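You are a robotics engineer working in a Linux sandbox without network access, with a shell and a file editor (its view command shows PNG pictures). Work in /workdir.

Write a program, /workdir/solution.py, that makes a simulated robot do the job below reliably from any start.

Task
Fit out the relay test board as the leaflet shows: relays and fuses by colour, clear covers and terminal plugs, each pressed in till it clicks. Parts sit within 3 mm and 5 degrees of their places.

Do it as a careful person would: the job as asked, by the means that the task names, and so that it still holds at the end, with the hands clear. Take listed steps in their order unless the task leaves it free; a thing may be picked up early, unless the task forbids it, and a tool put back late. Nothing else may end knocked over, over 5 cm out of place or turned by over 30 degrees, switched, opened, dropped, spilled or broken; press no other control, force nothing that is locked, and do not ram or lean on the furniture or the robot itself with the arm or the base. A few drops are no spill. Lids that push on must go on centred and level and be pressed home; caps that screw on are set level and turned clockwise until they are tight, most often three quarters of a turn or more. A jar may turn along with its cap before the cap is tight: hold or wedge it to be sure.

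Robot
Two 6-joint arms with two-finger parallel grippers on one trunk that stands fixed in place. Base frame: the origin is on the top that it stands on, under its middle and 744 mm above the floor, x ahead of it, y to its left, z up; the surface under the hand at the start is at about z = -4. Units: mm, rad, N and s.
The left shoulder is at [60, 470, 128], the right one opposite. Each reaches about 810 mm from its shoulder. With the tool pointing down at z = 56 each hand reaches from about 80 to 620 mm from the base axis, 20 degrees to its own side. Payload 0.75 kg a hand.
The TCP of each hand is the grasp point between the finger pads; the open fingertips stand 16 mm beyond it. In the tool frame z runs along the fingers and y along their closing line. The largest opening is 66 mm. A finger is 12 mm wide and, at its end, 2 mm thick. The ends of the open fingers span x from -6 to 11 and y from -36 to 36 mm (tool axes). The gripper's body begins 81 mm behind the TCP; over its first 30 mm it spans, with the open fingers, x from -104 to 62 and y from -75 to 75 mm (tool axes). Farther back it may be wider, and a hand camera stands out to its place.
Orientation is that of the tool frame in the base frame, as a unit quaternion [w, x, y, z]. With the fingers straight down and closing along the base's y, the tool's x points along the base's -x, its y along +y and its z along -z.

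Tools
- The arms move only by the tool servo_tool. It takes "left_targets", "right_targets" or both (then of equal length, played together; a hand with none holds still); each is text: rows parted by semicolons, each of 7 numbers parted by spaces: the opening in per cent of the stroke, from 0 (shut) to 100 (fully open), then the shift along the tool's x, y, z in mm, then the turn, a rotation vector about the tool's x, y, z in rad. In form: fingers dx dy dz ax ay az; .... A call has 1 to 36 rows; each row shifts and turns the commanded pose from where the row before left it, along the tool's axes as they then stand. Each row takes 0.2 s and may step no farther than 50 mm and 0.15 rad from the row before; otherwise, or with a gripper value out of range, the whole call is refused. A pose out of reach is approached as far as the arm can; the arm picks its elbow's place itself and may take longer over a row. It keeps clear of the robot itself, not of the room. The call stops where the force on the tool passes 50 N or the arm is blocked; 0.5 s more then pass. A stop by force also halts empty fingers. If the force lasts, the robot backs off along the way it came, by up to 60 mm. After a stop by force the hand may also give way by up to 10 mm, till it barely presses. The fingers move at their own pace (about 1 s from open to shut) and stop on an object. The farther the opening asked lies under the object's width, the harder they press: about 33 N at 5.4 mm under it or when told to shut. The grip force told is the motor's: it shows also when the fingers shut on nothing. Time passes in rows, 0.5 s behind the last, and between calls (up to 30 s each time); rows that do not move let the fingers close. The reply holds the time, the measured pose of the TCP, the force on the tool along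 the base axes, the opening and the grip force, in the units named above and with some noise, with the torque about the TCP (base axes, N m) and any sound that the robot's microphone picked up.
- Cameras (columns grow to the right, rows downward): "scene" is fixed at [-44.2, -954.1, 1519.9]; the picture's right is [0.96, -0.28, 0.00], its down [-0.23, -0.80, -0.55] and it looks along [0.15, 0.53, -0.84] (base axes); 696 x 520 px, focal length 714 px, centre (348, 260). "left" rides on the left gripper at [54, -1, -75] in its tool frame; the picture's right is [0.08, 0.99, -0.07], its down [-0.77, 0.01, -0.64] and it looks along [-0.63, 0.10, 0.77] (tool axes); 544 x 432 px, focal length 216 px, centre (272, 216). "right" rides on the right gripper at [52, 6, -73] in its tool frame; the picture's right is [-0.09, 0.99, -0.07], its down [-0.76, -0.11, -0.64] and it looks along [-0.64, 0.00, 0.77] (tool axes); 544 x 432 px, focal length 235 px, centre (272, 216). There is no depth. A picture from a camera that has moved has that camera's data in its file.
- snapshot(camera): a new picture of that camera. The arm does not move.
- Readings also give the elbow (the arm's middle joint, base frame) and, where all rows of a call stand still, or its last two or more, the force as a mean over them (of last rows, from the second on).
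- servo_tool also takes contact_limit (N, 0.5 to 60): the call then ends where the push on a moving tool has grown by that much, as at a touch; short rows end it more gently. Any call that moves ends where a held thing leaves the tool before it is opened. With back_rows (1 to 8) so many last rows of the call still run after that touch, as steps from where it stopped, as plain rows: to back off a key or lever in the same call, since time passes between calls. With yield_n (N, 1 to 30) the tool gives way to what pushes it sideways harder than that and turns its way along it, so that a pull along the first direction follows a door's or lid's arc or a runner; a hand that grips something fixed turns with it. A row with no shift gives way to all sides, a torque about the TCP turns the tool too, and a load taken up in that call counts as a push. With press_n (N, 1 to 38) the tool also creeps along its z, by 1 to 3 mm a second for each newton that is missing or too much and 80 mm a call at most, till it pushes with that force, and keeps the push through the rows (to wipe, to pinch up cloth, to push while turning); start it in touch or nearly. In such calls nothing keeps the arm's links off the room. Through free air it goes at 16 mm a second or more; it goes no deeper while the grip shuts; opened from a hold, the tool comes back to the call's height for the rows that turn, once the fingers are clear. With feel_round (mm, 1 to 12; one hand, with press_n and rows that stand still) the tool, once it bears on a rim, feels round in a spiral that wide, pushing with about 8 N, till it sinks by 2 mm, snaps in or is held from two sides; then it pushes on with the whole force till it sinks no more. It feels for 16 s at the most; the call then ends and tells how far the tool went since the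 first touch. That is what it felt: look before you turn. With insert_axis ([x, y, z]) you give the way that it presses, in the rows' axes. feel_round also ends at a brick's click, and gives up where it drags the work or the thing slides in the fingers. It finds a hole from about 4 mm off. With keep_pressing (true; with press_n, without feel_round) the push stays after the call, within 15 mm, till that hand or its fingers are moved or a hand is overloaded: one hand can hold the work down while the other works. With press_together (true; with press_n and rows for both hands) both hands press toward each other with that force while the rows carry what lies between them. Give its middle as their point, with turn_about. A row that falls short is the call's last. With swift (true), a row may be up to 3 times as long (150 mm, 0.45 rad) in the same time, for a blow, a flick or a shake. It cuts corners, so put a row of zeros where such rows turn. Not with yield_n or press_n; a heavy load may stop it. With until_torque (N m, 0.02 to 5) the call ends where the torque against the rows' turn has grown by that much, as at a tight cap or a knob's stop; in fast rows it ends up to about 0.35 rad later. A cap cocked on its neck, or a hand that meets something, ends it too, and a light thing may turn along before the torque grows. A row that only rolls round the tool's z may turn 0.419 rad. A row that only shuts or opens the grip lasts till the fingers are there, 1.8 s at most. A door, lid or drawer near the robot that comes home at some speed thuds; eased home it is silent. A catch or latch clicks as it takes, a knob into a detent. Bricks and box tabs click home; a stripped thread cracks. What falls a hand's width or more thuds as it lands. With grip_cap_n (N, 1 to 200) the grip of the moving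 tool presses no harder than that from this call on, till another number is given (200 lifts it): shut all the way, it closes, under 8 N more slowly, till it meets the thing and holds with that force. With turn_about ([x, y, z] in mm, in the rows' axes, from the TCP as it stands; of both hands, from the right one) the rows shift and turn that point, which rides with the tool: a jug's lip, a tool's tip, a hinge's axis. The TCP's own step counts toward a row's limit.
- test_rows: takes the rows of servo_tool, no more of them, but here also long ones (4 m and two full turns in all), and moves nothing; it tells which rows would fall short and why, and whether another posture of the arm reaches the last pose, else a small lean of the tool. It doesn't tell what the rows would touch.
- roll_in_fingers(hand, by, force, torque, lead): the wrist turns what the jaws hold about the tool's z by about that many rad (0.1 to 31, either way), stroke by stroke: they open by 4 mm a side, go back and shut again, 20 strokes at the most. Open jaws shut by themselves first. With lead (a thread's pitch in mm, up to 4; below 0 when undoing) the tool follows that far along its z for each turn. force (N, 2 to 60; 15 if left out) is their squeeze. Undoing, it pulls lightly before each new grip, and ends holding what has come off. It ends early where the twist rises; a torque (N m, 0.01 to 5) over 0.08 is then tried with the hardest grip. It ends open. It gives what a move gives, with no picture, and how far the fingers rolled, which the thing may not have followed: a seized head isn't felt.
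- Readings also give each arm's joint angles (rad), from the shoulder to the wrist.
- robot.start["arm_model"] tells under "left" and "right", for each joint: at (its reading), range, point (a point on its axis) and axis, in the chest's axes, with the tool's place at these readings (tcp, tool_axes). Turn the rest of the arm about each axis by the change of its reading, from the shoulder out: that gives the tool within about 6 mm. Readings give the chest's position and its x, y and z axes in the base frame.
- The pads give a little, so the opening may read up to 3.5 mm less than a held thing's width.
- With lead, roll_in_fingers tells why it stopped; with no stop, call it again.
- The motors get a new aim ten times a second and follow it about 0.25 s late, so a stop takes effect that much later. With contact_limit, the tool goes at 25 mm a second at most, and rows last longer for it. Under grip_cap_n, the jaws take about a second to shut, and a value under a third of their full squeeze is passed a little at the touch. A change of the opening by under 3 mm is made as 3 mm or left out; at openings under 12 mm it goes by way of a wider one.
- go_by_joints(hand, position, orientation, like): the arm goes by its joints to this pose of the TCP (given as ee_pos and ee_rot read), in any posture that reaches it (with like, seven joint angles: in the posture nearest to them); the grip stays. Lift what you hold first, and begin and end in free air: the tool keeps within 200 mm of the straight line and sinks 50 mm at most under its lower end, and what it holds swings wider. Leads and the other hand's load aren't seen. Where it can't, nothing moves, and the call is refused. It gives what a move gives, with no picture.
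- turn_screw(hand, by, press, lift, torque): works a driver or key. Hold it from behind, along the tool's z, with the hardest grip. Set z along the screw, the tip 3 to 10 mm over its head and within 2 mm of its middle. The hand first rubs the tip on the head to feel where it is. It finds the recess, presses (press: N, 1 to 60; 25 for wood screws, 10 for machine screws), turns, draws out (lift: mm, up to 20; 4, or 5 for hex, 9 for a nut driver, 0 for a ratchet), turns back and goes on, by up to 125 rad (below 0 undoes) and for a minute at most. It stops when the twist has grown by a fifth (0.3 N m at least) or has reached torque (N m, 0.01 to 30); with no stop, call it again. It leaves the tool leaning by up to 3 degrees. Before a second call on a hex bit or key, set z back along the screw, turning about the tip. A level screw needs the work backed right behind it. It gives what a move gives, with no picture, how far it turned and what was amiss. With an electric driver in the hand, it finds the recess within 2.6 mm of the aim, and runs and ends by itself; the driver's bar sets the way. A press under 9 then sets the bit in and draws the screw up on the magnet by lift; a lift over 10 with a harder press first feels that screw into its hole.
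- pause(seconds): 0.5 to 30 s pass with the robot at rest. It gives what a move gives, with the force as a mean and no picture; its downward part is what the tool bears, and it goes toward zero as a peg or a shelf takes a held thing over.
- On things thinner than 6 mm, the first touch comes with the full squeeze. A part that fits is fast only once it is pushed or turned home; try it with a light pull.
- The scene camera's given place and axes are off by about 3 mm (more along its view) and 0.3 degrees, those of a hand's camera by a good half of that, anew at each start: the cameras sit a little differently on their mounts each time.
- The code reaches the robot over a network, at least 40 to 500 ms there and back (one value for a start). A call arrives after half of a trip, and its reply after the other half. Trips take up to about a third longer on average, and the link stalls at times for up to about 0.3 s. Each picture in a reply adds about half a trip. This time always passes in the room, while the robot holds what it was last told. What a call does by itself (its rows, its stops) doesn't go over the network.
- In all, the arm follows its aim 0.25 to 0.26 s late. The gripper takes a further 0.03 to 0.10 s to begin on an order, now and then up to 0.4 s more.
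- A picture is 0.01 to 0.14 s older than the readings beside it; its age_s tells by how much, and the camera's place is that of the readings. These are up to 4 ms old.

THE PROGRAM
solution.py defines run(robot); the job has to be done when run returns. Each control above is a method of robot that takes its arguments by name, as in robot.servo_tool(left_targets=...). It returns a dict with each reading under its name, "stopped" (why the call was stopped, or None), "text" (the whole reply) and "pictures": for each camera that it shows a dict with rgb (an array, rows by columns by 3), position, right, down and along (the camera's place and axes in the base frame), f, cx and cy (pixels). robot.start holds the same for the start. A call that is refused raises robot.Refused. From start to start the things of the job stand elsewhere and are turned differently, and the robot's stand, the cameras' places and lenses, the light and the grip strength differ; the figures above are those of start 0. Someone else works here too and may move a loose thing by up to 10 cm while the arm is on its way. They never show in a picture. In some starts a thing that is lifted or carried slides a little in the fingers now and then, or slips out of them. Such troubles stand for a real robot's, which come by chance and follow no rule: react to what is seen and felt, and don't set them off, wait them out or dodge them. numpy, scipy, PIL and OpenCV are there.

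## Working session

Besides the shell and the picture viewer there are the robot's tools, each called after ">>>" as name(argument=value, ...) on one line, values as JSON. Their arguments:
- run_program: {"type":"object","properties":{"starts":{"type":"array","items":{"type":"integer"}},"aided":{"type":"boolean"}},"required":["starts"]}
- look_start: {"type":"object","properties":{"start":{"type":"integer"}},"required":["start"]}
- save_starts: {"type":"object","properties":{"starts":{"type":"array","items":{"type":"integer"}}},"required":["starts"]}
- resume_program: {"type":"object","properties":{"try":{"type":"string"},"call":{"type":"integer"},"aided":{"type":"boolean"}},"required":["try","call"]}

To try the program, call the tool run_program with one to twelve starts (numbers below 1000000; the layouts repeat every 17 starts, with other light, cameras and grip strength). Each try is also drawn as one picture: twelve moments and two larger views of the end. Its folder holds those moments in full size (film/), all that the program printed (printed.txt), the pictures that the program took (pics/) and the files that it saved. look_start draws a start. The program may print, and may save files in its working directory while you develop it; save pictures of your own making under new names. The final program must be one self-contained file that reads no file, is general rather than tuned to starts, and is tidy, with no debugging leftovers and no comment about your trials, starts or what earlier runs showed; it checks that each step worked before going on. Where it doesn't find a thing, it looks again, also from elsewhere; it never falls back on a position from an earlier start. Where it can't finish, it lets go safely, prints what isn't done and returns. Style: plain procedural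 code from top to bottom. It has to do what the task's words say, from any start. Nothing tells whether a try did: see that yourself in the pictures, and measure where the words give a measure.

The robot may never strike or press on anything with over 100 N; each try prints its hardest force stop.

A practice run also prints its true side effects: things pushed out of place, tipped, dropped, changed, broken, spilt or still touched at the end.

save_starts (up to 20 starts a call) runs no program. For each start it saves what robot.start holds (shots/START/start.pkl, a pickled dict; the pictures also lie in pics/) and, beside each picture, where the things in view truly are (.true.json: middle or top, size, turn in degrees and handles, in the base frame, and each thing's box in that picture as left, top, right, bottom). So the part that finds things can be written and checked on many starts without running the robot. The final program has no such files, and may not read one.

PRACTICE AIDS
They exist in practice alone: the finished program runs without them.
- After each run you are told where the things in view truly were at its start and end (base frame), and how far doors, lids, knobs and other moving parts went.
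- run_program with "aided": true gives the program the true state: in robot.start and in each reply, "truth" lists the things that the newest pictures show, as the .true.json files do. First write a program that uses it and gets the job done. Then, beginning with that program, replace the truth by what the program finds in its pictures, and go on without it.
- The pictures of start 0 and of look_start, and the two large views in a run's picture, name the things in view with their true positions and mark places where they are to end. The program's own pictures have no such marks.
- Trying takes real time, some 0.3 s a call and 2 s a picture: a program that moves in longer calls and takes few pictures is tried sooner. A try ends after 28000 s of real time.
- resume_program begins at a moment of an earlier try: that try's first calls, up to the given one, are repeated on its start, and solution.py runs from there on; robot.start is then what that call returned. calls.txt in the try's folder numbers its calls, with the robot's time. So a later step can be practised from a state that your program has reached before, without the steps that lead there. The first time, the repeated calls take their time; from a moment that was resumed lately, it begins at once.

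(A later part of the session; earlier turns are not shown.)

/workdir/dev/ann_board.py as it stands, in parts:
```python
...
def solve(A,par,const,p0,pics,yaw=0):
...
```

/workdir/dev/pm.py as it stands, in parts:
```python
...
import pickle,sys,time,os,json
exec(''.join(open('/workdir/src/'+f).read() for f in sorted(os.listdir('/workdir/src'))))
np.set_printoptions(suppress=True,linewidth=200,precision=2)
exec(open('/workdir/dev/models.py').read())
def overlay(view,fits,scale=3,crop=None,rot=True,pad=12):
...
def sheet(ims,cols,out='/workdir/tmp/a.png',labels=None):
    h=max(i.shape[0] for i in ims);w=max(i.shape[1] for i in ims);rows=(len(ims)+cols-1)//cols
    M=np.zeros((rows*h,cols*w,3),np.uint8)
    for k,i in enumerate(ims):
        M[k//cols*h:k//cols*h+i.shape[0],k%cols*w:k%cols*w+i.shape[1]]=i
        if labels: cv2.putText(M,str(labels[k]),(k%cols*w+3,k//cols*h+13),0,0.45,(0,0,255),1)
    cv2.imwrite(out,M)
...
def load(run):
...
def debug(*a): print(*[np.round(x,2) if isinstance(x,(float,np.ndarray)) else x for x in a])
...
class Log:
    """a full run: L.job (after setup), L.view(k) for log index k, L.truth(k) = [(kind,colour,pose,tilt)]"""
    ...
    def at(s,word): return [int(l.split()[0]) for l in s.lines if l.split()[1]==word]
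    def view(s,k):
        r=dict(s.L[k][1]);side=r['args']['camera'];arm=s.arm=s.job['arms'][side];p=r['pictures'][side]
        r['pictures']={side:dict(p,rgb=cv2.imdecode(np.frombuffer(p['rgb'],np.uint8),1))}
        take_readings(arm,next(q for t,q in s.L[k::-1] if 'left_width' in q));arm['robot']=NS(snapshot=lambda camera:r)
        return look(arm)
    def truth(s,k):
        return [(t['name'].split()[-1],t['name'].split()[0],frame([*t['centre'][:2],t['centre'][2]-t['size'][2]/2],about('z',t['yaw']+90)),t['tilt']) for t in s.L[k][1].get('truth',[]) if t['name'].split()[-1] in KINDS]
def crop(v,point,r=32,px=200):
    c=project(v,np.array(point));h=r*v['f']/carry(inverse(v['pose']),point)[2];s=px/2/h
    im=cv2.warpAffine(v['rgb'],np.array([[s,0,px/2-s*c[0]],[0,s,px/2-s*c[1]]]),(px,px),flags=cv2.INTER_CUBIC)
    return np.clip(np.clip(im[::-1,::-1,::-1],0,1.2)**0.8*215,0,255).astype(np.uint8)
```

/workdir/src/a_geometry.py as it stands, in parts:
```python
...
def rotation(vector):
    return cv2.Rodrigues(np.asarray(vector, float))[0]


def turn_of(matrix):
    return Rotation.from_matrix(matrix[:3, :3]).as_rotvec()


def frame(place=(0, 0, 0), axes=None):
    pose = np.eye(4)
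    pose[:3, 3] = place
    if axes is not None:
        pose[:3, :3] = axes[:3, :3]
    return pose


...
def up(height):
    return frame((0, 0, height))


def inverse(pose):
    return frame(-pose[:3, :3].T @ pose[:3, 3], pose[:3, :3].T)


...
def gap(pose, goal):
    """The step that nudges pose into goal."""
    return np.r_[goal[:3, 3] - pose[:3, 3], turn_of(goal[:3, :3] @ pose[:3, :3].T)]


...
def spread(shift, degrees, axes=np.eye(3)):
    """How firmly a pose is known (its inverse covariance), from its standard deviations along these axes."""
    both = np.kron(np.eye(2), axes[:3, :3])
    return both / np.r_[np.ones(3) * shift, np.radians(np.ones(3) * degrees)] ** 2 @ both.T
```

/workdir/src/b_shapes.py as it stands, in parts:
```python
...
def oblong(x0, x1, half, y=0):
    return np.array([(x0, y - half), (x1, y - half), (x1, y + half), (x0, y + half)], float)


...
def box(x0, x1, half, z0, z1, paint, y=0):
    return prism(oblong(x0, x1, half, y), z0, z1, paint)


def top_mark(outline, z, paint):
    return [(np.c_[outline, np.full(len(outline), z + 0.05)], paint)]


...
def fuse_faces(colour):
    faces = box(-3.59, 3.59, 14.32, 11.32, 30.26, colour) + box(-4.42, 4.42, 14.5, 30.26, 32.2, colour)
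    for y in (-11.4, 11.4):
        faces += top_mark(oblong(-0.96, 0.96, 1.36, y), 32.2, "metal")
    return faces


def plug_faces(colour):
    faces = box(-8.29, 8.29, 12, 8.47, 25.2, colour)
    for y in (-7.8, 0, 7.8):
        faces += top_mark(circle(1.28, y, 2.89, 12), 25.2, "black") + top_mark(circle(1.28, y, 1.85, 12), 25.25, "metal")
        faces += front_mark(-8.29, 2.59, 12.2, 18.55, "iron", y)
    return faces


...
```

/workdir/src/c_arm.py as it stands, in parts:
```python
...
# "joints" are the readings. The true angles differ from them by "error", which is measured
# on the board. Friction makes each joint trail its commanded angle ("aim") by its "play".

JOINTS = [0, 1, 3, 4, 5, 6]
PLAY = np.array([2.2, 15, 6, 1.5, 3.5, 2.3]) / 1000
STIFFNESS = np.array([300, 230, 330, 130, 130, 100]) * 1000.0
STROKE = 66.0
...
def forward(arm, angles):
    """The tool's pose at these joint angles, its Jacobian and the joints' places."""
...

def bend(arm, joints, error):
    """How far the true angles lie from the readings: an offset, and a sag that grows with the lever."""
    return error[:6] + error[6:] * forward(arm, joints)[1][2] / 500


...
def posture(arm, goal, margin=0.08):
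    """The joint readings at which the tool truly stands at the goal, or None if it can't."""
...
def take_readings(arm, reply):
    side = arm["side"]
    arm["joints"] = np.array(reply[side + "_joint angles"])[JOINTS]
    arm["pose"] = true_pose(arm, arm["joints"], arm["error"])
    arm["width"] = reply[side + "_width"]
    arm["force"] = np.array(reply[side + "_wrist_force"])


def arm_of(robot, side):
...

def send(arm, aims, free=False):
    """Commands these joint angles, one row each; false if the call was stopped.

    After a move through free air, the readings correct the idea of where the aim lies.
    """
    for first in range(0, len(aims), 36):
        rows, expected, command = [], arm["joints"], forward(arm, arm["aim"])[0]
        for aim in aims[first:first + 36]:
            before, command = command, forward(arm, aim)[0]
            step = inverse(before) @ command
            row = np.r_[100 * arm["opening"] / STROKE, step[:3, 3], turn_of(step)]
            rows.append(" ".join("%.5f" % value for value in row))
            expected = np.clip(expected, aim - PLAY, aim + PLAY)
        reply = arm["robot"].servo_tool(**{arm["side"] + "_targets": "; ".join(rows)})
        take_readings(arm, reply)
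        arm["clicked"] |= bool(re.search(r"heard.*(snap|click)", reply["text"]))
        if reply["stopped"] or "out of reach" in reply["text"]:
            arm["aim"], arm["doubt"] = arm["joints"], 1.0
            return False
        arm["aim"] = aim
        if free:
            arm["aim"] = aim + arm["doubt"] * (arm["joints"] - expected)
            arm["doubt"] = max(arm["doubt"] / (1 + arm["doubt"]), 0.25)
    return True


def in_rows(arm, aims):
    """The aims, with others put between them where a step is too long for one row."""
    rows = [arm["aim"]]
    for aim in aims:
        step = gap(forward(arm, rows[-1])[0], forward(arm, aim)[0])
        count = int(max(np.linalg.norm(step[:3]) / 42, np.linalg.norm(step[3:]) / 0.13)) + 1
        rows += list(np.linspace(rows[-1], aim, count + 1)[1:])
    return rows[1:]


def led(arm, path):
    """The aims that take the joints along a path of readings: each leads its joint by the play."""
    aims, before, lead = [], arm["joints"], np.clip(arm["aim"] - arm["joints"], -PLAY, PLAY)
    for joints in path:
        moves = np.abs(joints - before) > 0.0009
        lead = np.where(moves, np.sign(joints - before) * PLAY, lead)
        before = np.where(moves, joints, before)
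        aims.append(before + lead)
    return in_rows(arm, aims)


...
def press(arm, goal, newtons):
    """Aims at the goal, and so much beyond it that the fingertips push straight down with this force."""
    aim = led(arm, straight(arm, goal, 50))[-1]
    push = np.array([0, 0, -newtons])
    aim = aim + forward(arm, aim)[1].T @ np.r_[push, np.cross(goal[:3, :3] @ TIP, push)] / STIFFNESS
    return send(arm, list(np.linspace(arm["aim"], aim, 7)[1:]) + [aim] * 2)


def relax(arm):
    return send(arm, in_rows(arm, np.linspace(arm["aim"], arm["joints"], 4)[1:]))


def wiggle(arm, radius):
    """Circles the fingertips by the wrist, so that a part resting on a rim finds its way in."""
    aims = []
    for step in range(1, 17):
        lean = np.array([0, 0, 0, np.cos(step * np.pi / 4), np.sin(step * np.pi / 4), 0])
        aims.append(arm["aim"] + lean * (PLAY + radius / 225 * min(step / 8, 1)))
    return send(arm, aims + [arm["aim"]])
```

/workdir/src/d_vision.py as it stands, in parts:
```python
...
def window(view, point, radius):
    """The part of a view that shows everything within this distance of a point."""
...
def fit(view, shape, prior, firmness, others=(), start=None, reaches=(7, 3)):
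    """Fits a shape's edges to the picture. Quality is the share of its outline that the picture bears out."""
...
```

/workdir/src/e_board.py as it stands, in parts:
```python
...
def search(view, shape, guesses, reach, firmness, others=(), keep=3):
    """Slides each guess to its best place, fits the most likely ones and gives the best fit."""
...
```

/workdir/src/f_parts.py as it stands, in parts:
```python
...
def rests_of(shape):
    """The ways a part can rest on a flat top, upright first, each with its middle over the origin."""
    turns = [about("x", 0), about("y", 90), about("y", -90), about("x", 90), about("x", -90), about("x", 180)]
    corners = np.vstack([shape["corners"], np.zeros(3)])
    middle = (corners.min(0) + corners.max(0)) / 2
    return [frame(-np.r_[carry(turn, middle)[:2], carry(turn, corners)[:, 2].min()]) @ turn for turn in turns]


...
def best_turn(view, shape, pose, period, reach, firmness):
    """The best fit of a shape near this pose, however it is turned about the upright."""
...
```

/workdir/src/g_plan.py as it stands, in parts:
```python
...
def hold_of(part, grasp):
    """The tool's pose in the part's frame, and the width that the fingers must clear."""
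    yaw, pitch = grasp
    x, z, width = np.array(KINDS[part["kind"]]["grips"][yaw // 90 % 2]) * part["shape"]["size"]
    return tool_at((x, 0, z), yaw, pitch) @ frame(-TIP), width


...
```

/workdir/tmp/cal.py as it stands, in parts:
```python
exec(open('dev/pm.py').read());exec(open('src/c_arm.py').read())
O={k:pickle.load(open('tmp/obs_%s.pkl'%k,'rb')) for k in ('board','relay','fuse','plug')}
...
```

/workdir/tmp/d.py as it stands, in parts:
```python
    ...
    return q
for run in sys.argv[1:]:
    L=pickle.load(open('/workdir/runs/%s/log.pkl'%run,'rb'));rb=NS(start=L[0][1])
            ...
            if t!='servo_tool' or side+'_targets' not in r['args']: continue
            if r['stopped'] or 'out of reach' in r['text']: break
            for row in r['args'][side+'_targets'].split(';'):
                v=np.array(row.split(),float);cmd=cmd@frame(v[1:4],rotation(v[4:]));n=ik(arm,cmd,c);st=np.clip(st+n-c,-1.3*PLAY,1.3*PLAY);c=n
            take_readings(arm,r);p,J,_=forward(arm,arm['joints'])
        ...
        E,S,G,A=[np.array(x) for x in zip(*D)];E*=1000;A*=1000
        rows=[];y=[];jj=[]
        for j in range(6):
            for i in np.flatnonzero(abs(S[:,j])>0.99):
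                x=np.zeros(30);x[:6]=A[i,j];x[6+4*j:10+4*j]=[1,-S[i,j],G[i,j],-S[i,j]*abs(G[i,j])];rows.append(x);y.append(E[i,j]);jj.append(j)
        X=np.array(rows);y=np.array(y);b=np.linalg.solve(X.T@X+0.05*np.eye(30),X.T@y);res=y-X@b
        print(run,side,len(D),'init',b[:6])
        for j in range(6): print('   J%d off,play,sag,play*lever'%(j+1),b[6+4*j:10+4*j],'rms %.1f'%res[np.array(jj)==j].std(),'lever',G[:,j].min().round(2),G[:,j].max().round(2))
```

```bash
cd /workdir && python - <<'E'
s=open('tmp/d.py').read()
a=s.index("        rows=[];y=[]")
s=s[:a]+'''        out=[]
        for j in range(6):
            i=np.flatnonzero(abs(S[:,j])>0.99);X=np.c_[-S[i,j],G[i,j],-S[i,j]*abs(G[i,j])];ALL[j].append((np.diff(X,axis=0),np.diff(E[i,j])))
'''
s=s.replace("for run in","ALL=[[] for _ in range(6)]\nfor run in").replace("in r['text']: break","in r['text']:\n                take_readings(arm,r);c=arm['joints'].copy();cmd=forward(arm,c)[0];st=np.zeros(6);D.append((np.full(6,np.nan),np.ones(6),np.zeros(6),np.zeros((6,6))));continue")
s=s.replace("1.3*PLAY","1.0*PLAY").replace(">70",">45")
s+='''
for j in range(6):
    X=np.vstack([a for a,b in ALL[j]]);y=np.concatenate([b for a,b in ALL[j]]);k=np.isfinite(y)
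    b=least_squares(lambda b:np.r_[X[k]@b-y[k],0.1*b],np.zeros(3),loss='soft_l1',f_scale=2).x
    print('J%d play,sag,play*lever'%(j+1),b,'mad new %.2f old %.2f'%(1.48*np.median(abs(X[k]@b-y[k]))/1.41,1.48*np.median(abs(X[k,0]*PLAY[j]*1000-y[k]))/1.41),k.sum())
    if j in(1,2):
        for a,c in ALL[j]:
            k=np.isfinite(c);Z=np.c_[a[k][:,[0,2]]@b[[0,2]],a[k,1]*b[1]];print('      scale play,sag',least_squares(lambda s:Z@s-c[k],np.ones(2),loss='soft_l1',f_scale=2).x)
'''
open('tmp/d.py','w').write(s)
E
python tmp/d.py 013_start4 013_start2 013_start1
```

```text
J1 play,sag,play*lever [2.16 0.   0.  ] mad new 2.11 old 2.13 1481
J2 play,sag,play*lever [  0.46 -29.45  14.57] mad new 5.75 old 8.79 1812
      scale play,sag [0.99 1.08]
      scale play,sag [1.13 1.15]
      scale play,sag [1.09 0.77]
      scale play,sag [0.95 1.1 ]
      scale play,sag [0.96 0.72]
      scale play,sag [0.81 0.96]
J3 play,sag,play*lever [  9.85 -23.55  -3.66] mad new 6.45 old 6.99 1937
      scale play,sag [0.87 1.56]
      scale play,sag [0.91 0.16]
      scale play,sag [1.01 0.84]
      scale play,sag [0.83 0.41]
      scale play,sag [1.11 2.09]
      scale play,sag [ 0.86 -0.87]
J4 play,sag,play*lever [ 2.79 19.75  6.43] mad new 2.98 old 3.58 1757
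J5 play,sag,play*lever [ 4.27 19.54  2.23] mad new 4.49 old 4.48 1795
J6 play,sag,play*lever [2.66 0.23 0.77] mad new 3.94 old 3.95 1562
```

```bash
cd /workdir && sed -i 's/>45/>92/' tmp/d.py && python tmp/d.py 013_start4 013_start2 013_start1
```

```text
J1 play,sag,play*lever [1.13 0.   0.  ] mad new 3.49 old 3.63 504
J2 play,sag,play*lever [ -0.51 -30.46  16.41] mad new 4.52 old 10.95 614
      scale play,sag [0.9  1.01]
      scale play,sag [0.89 1.  ]
      scale play,sag [1.01 0.64]
      scale play,sag [0.89 1.02]
      scale play,sag [1.28 1.03]
      scale play,sag [0.83 0.95]
J3 play,sag,play*lever [  8.28 -14.12  -2.68] mad new 5.25 old 5.56 619
      scale play,sag [0.81 1.11]
      scale play,sag [1.03 1.4 ]
      scale play,sag [1.1  0.95]
      scale play,sag [-0.06 -9.83]
      scale play,sag [1.22 3.37]
      scale play,sag [ 0.67 -1.68]
J4 play,sag,play*lever [ 1.43 25.2  24.27] mad new 5.14 old 5.62 539
J5 play,sag,play*lever [ 4.02 20.3  -8.77] mad new 5.29 old 5.43 611
J6 play,sag,play*lever [ 2.89  0.07 -0.01] mad new 6.36 old 6.38 576
```

```bash
cd /workdir && cat > tmp/d2.py <<'E'
exec(open('/workdir/dev/pm.py').read())
DATA=[]
for run,n in (('013_start4',940),('013_start2',999),('013_start1',450)):
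    L=pickle.load(open('/workdir/runs/%s/log.pkl'%run,'rb'))[:n];rb=NS(start=L[0][1])
    for side in('left','right'):
        arm=arm_of(rb,side);q0=arm['joints'];C=[];z=200
        for t,r in L[1:]:
            if t!='servo_tool' or side+'_targets' not in r['args']: continue
            take_readings(arm,r);V=np.array([row.split() for row in r['args'][side+'_targets'].split(';')],float)
            C.append(([frame(v[1:4],rotation(v[4:])) for v in V],arm['joints'],bool(r['stopped'] or 'out of reach' in r['text']),(max(z,arm['pose'][2,3])>88 or V[-1,0]>0) and abs(V[:,1:]).max()>0));z=arm['pose'][2,3]
        arm.pop('robot');DATA.append((arm,q0,C))
def sim(sag,p0,p1,gmin,boost=0):
    out=[]
    for arm,q,C in DATA:
        lev=lambda q:forward(arm,q)[1][2]/500
        aim=q-sag*lev(q);doubt=1
        for rows,j,stop,free in C:
            cmd=forward(arm,aim)[0];ex=q;start=cmd
            for r in rows:
                cmd=cmd@r
                for _ in range(2):
                    p,J,_=forward(arm,aim);aim=aim+np.linalg.solve(J,gap(p,cmd))
                g=J[2]/500;pl=p0+p1*abs(g);ex=np.clip(ex,aim+sag*g-pl,aim+sag*g+pl)
            q=j
            if stop: aim=j;doubt=1;continue
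            if free:
                dist=np.linalg.norm(gap(start,cmd)[:3]);doubt=min(1,doubt+boost*dist/300)
                out.append(np.r_[gap(forward(arm,ex)[0],forward(arm,j)[0])[:3],(j-ex)*1000,dist]);aim=aim+doubt*(j-ex);doubt=max(doubt/(1+doubt),gmin)
    o=np.array(out);s=o[:,-1]<70;print(' short',np.sqrt((o[s,:9]**2).mean(0)),' long',np.sqrt((o[~s,:3]**2).mean(0)))
m=lambda *a:np.array(a)/1000
sim(0,PLAY,0,0.25)
P0=m(2.1,1,4,2,3.3,2.5);P1=m(0,14.5,5,0,0,0)
sim(m(0,-25,0,0,0,0),P0,P1,0.25)
sim(m(0,-25,-15,0,0,0),P0,P1,0.25)
sim(m(0,-25,-15,-24,-20,0),P0,P1,0.25)
sim(m(0,-25,-15,-24,-20,0),P0,P1,0.5)
sim(m(0,-25,-15,-24,-20,0),P0,P1,0.12)
sim(m(0,-25,-15,-24,-20,0),P0,P1,0.2,0.3)
E
python tmp/d2.py
```

```text
 short [1.01 0.97 2.65 3.28 9.32 8.8  6.39 6.27 6.26]  long [1.14 1.18 3.61]
 short [0.88 0.8  1.46 3.17 5.03 8.59 3.31 6.23 4.99]  long [0.99 0.86 1.4 ]
 short [0.76 0.84 1.48 2.92 4.25 5.91 3.81 4.7  4.96]  long [0.96 0.86 1.28]
 short [0.74 0.86 1.47 2.77 4.2  5.8  3.36 4.57 4.88]  long [0.92 0.89 1.28]
 short [0.78 0.86 1.52 2.95 4.39 6.22 3.48 4.86 5.15]  long [1.02 0.94 1.36]
 short [0.74 0.9  1.5  2.77 4.22 5.75 3.36 4.5  4.83]  long [0.9  0.89 1.27]
 short [0.77 0.85 1.5  2.86 4.37 6.09 3.43 4.76 5.04]  long [0.97 0.92 1.33]
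```

```bash
cd /workdir
python - <<'E'
import re
def sub(f,a,b,n=1):
    s=open('/workdir/src/'+f).read();assert a in s,(f,a);open('/workdir/src/'+f,'w').write(s.replace(a,b) if n==0 else s.replace(a,b,n))
f='c_arm.py'
sub(f,'''# on the board. Friction makes each joint trail its commanded angle ("aim") by its "play".
''','''# on the board. "aim" is where the command would bring the joints, sagging, if they had no
# friction; with it, each trails its aim by its "play".
''')
sub(f,'''PLAY = np.array([2.2, 15, 6, 1.5, 3.5, 2.3]) / 1000
''','''PLAY = np.array([[2.1, 1, 4, 2, 3.3, 2.5], [0, 14.5, 5, 0, 0, 0]]) / 1000
SAG = np.array([0, -25, -15, -24, -20, 0]) / 1000
''')
sub(f,'''def bend(arm, joints, error):
    """How far the true angles lie from the readings: an offset, and a sag that grows with the lever."""
    return error[:6] + error[6:] * forward(arm, joints)[1][2] / 500
''','''def levers(arm, joints):
    return forward(arm, joints)[1][2] / 500


def play(arm, joints):
    return PLAY[0] + PLAY[1] * np.abs(levers(arm, joints))


def command_for(arm, aim):
    return forward(arm, aim - SAG * levers(arm, aim))[0]


def bend(arm, joints, error):
    """How far the true angles lie from the readings: an offset, and a flex that grows with the lever."""
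    return error[:6] + error[6:] * levers(arm, joints)
''')
s=open('/workdir/src/'+f).read()
a=s.index('def send(');b=s.index('def in_rows')
s=s[:a]+'''def rows_for(arm, aims):
    commands = [command_for(arm, aim) for aim in [arm["aim"], *aims]]
    steps = [inverse(before) @ after for before, after in zip(commands, commands[1:])]
    rows = [np.r_[100 * arm["opening"] / STROKE, step[:3, 3], turn_of(step)] for step in steps]
    return {arm["side"] + "_targets": "; ".join(" ".join("%.6f" % value for value in row) for row in rows)}


def send(arm, aims, free=False):
    """Commands these aims, one row each; false if the arm didn't get through them.

    After a move through free air, the readings correct the idea of where the aim lies.
    """
    for first in range(0, len(aims), 36):
        expected = arm["joints"]
        for aim in aims[first:first + 36]:
            expected = np.clip(expected, aim - play(arm, aim), aim + play(arm, aim))
        try:
            reply = arm["robot"].servo_tool(**rows_for(arm, aims[first:first + 36]))
        except arm["robot"].Refused as refusal:
            debug("REFUSED", refusal)
            return False
        take_readings(arm, reply)
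        for sound in re.findall("snap|click|pop", " ".join(re.findall("heard.*", reply["text"]))):
            arm["clicked"] = sound != "pop"
        if reply["stopped"] or "out of reach" in reply["text"]:
            arm["aim"], arm["doubt"] = arm["joints"], 1.0
            return False
        arm["aim"] = aim
        if free:
            arm["aim"] = aim + arm["doubt"] * (arm["joints"] - expected)
            arm["doubt"] = max(arm["doubt"] / (1 + arm["doubt"]), 0.25)
    return True


def clears_body(arm, pose):
    """Asks the robot whether the arm can come down to this pose without meeting the robot itself."""
    aims = [posture(arm, up(height) @ pose, 0.01) for height in (30, -5)]
    if any(aim is None for aim in aims):
        return False
    rows = rows_for(arm, list(np.linspace(arm["aim"], aims[0], 5)[1:]) + aims[1:])
    return not re.search(r"fall short: row [\\d, ]*5", arm["robot"].test_rows(**rows)["text"])


'''+s[b:]
s=s.replace('''    aims, before, lead = [], arm["joints"], np.clip(arm["aim"] - arm["joints"], -PLAY, PLAY)
    for joints in path:
        moves = np.abs(joints - before) > 0.0009
        lead = np.where(moves, np.sign(joints - before) * PLAY, lead)
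        before = np.where(moves, joints, before)
        aims.append(before + lead)
''','''    aims, before = [], arm["joints"]
    lead = np.clip((arm["aim"] - before) / play(arm, before), -1, 1)
    for joints in path:
        moves = np.abs(joints - before) > 0.0009
        lead = np.where(moves, np.sign(joints - before), lead)
        before = np.where(moves, joints, before)
        aims.append(before + lead * play(arm, before))
''')
s=s.replace('''    return send(arm, list(np.linspace(arm["aim"], aim, 7)[1:]) + [aim] * 2)
''','''    return send(arm, in_rows(arm, list(np.linspace(arm["aim"], aim, 6)[1:]) + [aim]))
''')
s=s.replace('''def wiggle(''','''def bear_down(arm, home, most):
    """Presses towards a pose, harder step by step, till it clicks, the fingers slide past it or the force is reached."""
    for newtons in range(9, most + 14, 7):
        if arm["clicked"] or not press(arm, home, newtons):
            break
        debug("press", newtons, arm["force"], gap(home, arm["pose"])[:3], arm["clicked"], arm["width"])
        if arm["force"][2] > most or arm["pose"][2, 3] < home[2, 3] - 3:
            break
    relax(arm)


def wiggle(''')
s=s.replace("lean * (PLAY + radius","lean * (PLAY[0] + radius")
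open('/workdir/src/'+f,'w').write(s)

f='b_shapes.py'
sub(f,'''    for y in (-11.4, 11.4):
        faces += top_mark(oblong(-0.96, 0.96, 1.36, y), 32.2, "metal")
''','''    for side in (-1, 1):
        faces += top_mark(oblong(-0.96, 0.96, 1.36, 11.4 * side), 32.5, "metal")
        faces += box(-1, 1, 3.6, 0, 11.32, "metal", 7 * side)
''')
sub(f,'''    faces = box(-8.29, 8.29, 12, 8.47, 25.2, colour)
''','''    faces = box(-8.29, 8.29, 12, 8.47, 25.2, colour) + box(-1.5, 6.8, 10.8, 0, 8.47, colour)
''')
sub(f,'''12.2, 18.55, "iron", y)''','''12.2, 18.55, "black", y)''')
E
cat > tmp/c.py <<'E'
exec(open('/workdir/dev/pm.py').read())
ims=[];lab=[]
L=Log('013_start4');job=L.job
for k in (979,1000,1002,1008,1017,1021):
    k=min(L.snaps,key=lambda s:abs(s-k));v=L.view(k);c=L.arm['pose'][:3,3]
    t=min([t for t in L.L[k][1]['truth'] if t['name'].endswith('plug') and t['tilt']>45],key=lambda t:np.linalg.norm((t['centre']-c)[:2]),default=None)
    if t is None: continue
    p=np.array(t['centre']);w=window(v,p,50);sh=job['shapes']['plug','green']
    F=[best_turn(w,sh,frame(p-(0,0,8))@r,360,15,spread((6,6,8),(10,10,12))) for r in rests_of(sh)];f=max(F,key=lambda f:f['quality'])
    print(k,[(round(f['quality'],2),round(f['score'],2)) for f in F])
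    ims.append(overlay(w,[f],4,(85,80)));lab.append(k)
for run,ks in(('013_start2',(397,426,429,505)),('013_start1',(1741,1768))):
  L=Log(run);job=L.job
  for k in ks:
    k=min(L.at('held')+L.at('gauge'),key=lambda s:abs(s-k));v=L.view(k);arm=L.arm
    kind,col,_,_=min(L.truth(k),key=lambda t:np.linalg.norm((t[2]-arm['pose'])[:3,3]))
    part={'kind':kind,'shape':job['shapes'][kind,col if kind=='fuse' else 'green']}
    f=max((fit(v,part['shape'],arm['pose']@up(z)@inverse(hold_of(part,(y,p))[0]),spread((3,.5,3),(1,5,1.5),arm['pose'])) for y in(0,90,270) for p in (0,12,-12,22,-22) for z in(-3,0,3)),key=lambda f:f['quality'])
    print(k,f['quality']);ims.append(overlay(v,[f],4,(85,100)));lab.append(k)
sheet(ims,4,labels=lab)
E
sed -i "s/precision=2)/precision=2,legacy='1.25')/" dev/pm.py; python tmp/c.py
```

```text
979 [(0.47, 1.01), (0.56, 1.08), (0.54, 1.17), (0.43, 1.05), (0.49, 1.12), (0.45, 1.07)]
1000 [(0.37, 0.87), (0.46, 0.89), (0.43, 0.96), (0.43, 0.94), (0.36, 0.89), (0.38, 0.83)]
1003 [(0.34, 0.8), (0.42, 0.83), (0.51, 0.99), (0.38, 0.8), (0.23, 0.67), (0.26, 0.73)]
1008 [(0.24, 0.67), (0.36, 0.73), (0.4, 0.82), (0.38, 0.77), (0.38, 0.78), (0.38, 0.72)]
1017 [(0.34, 0.8), (0.34, 0.77), (0.55, 1.11), (0.44, 1.01), (0.48, 1.07), (0.47, 1.06)]
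1021 [(0.15, 0.63), (0.16, 0.67), (0.63, 1.17), (0.38, 0.92), (0.4, 0.94), (0.41, 0.97)]
397 0.5452511860481051
426 0.3457521503779286
429 0.2673928098522076
505 0.524443226678463
1743 0.31921193308293194
1766 0.27706685843968787
```

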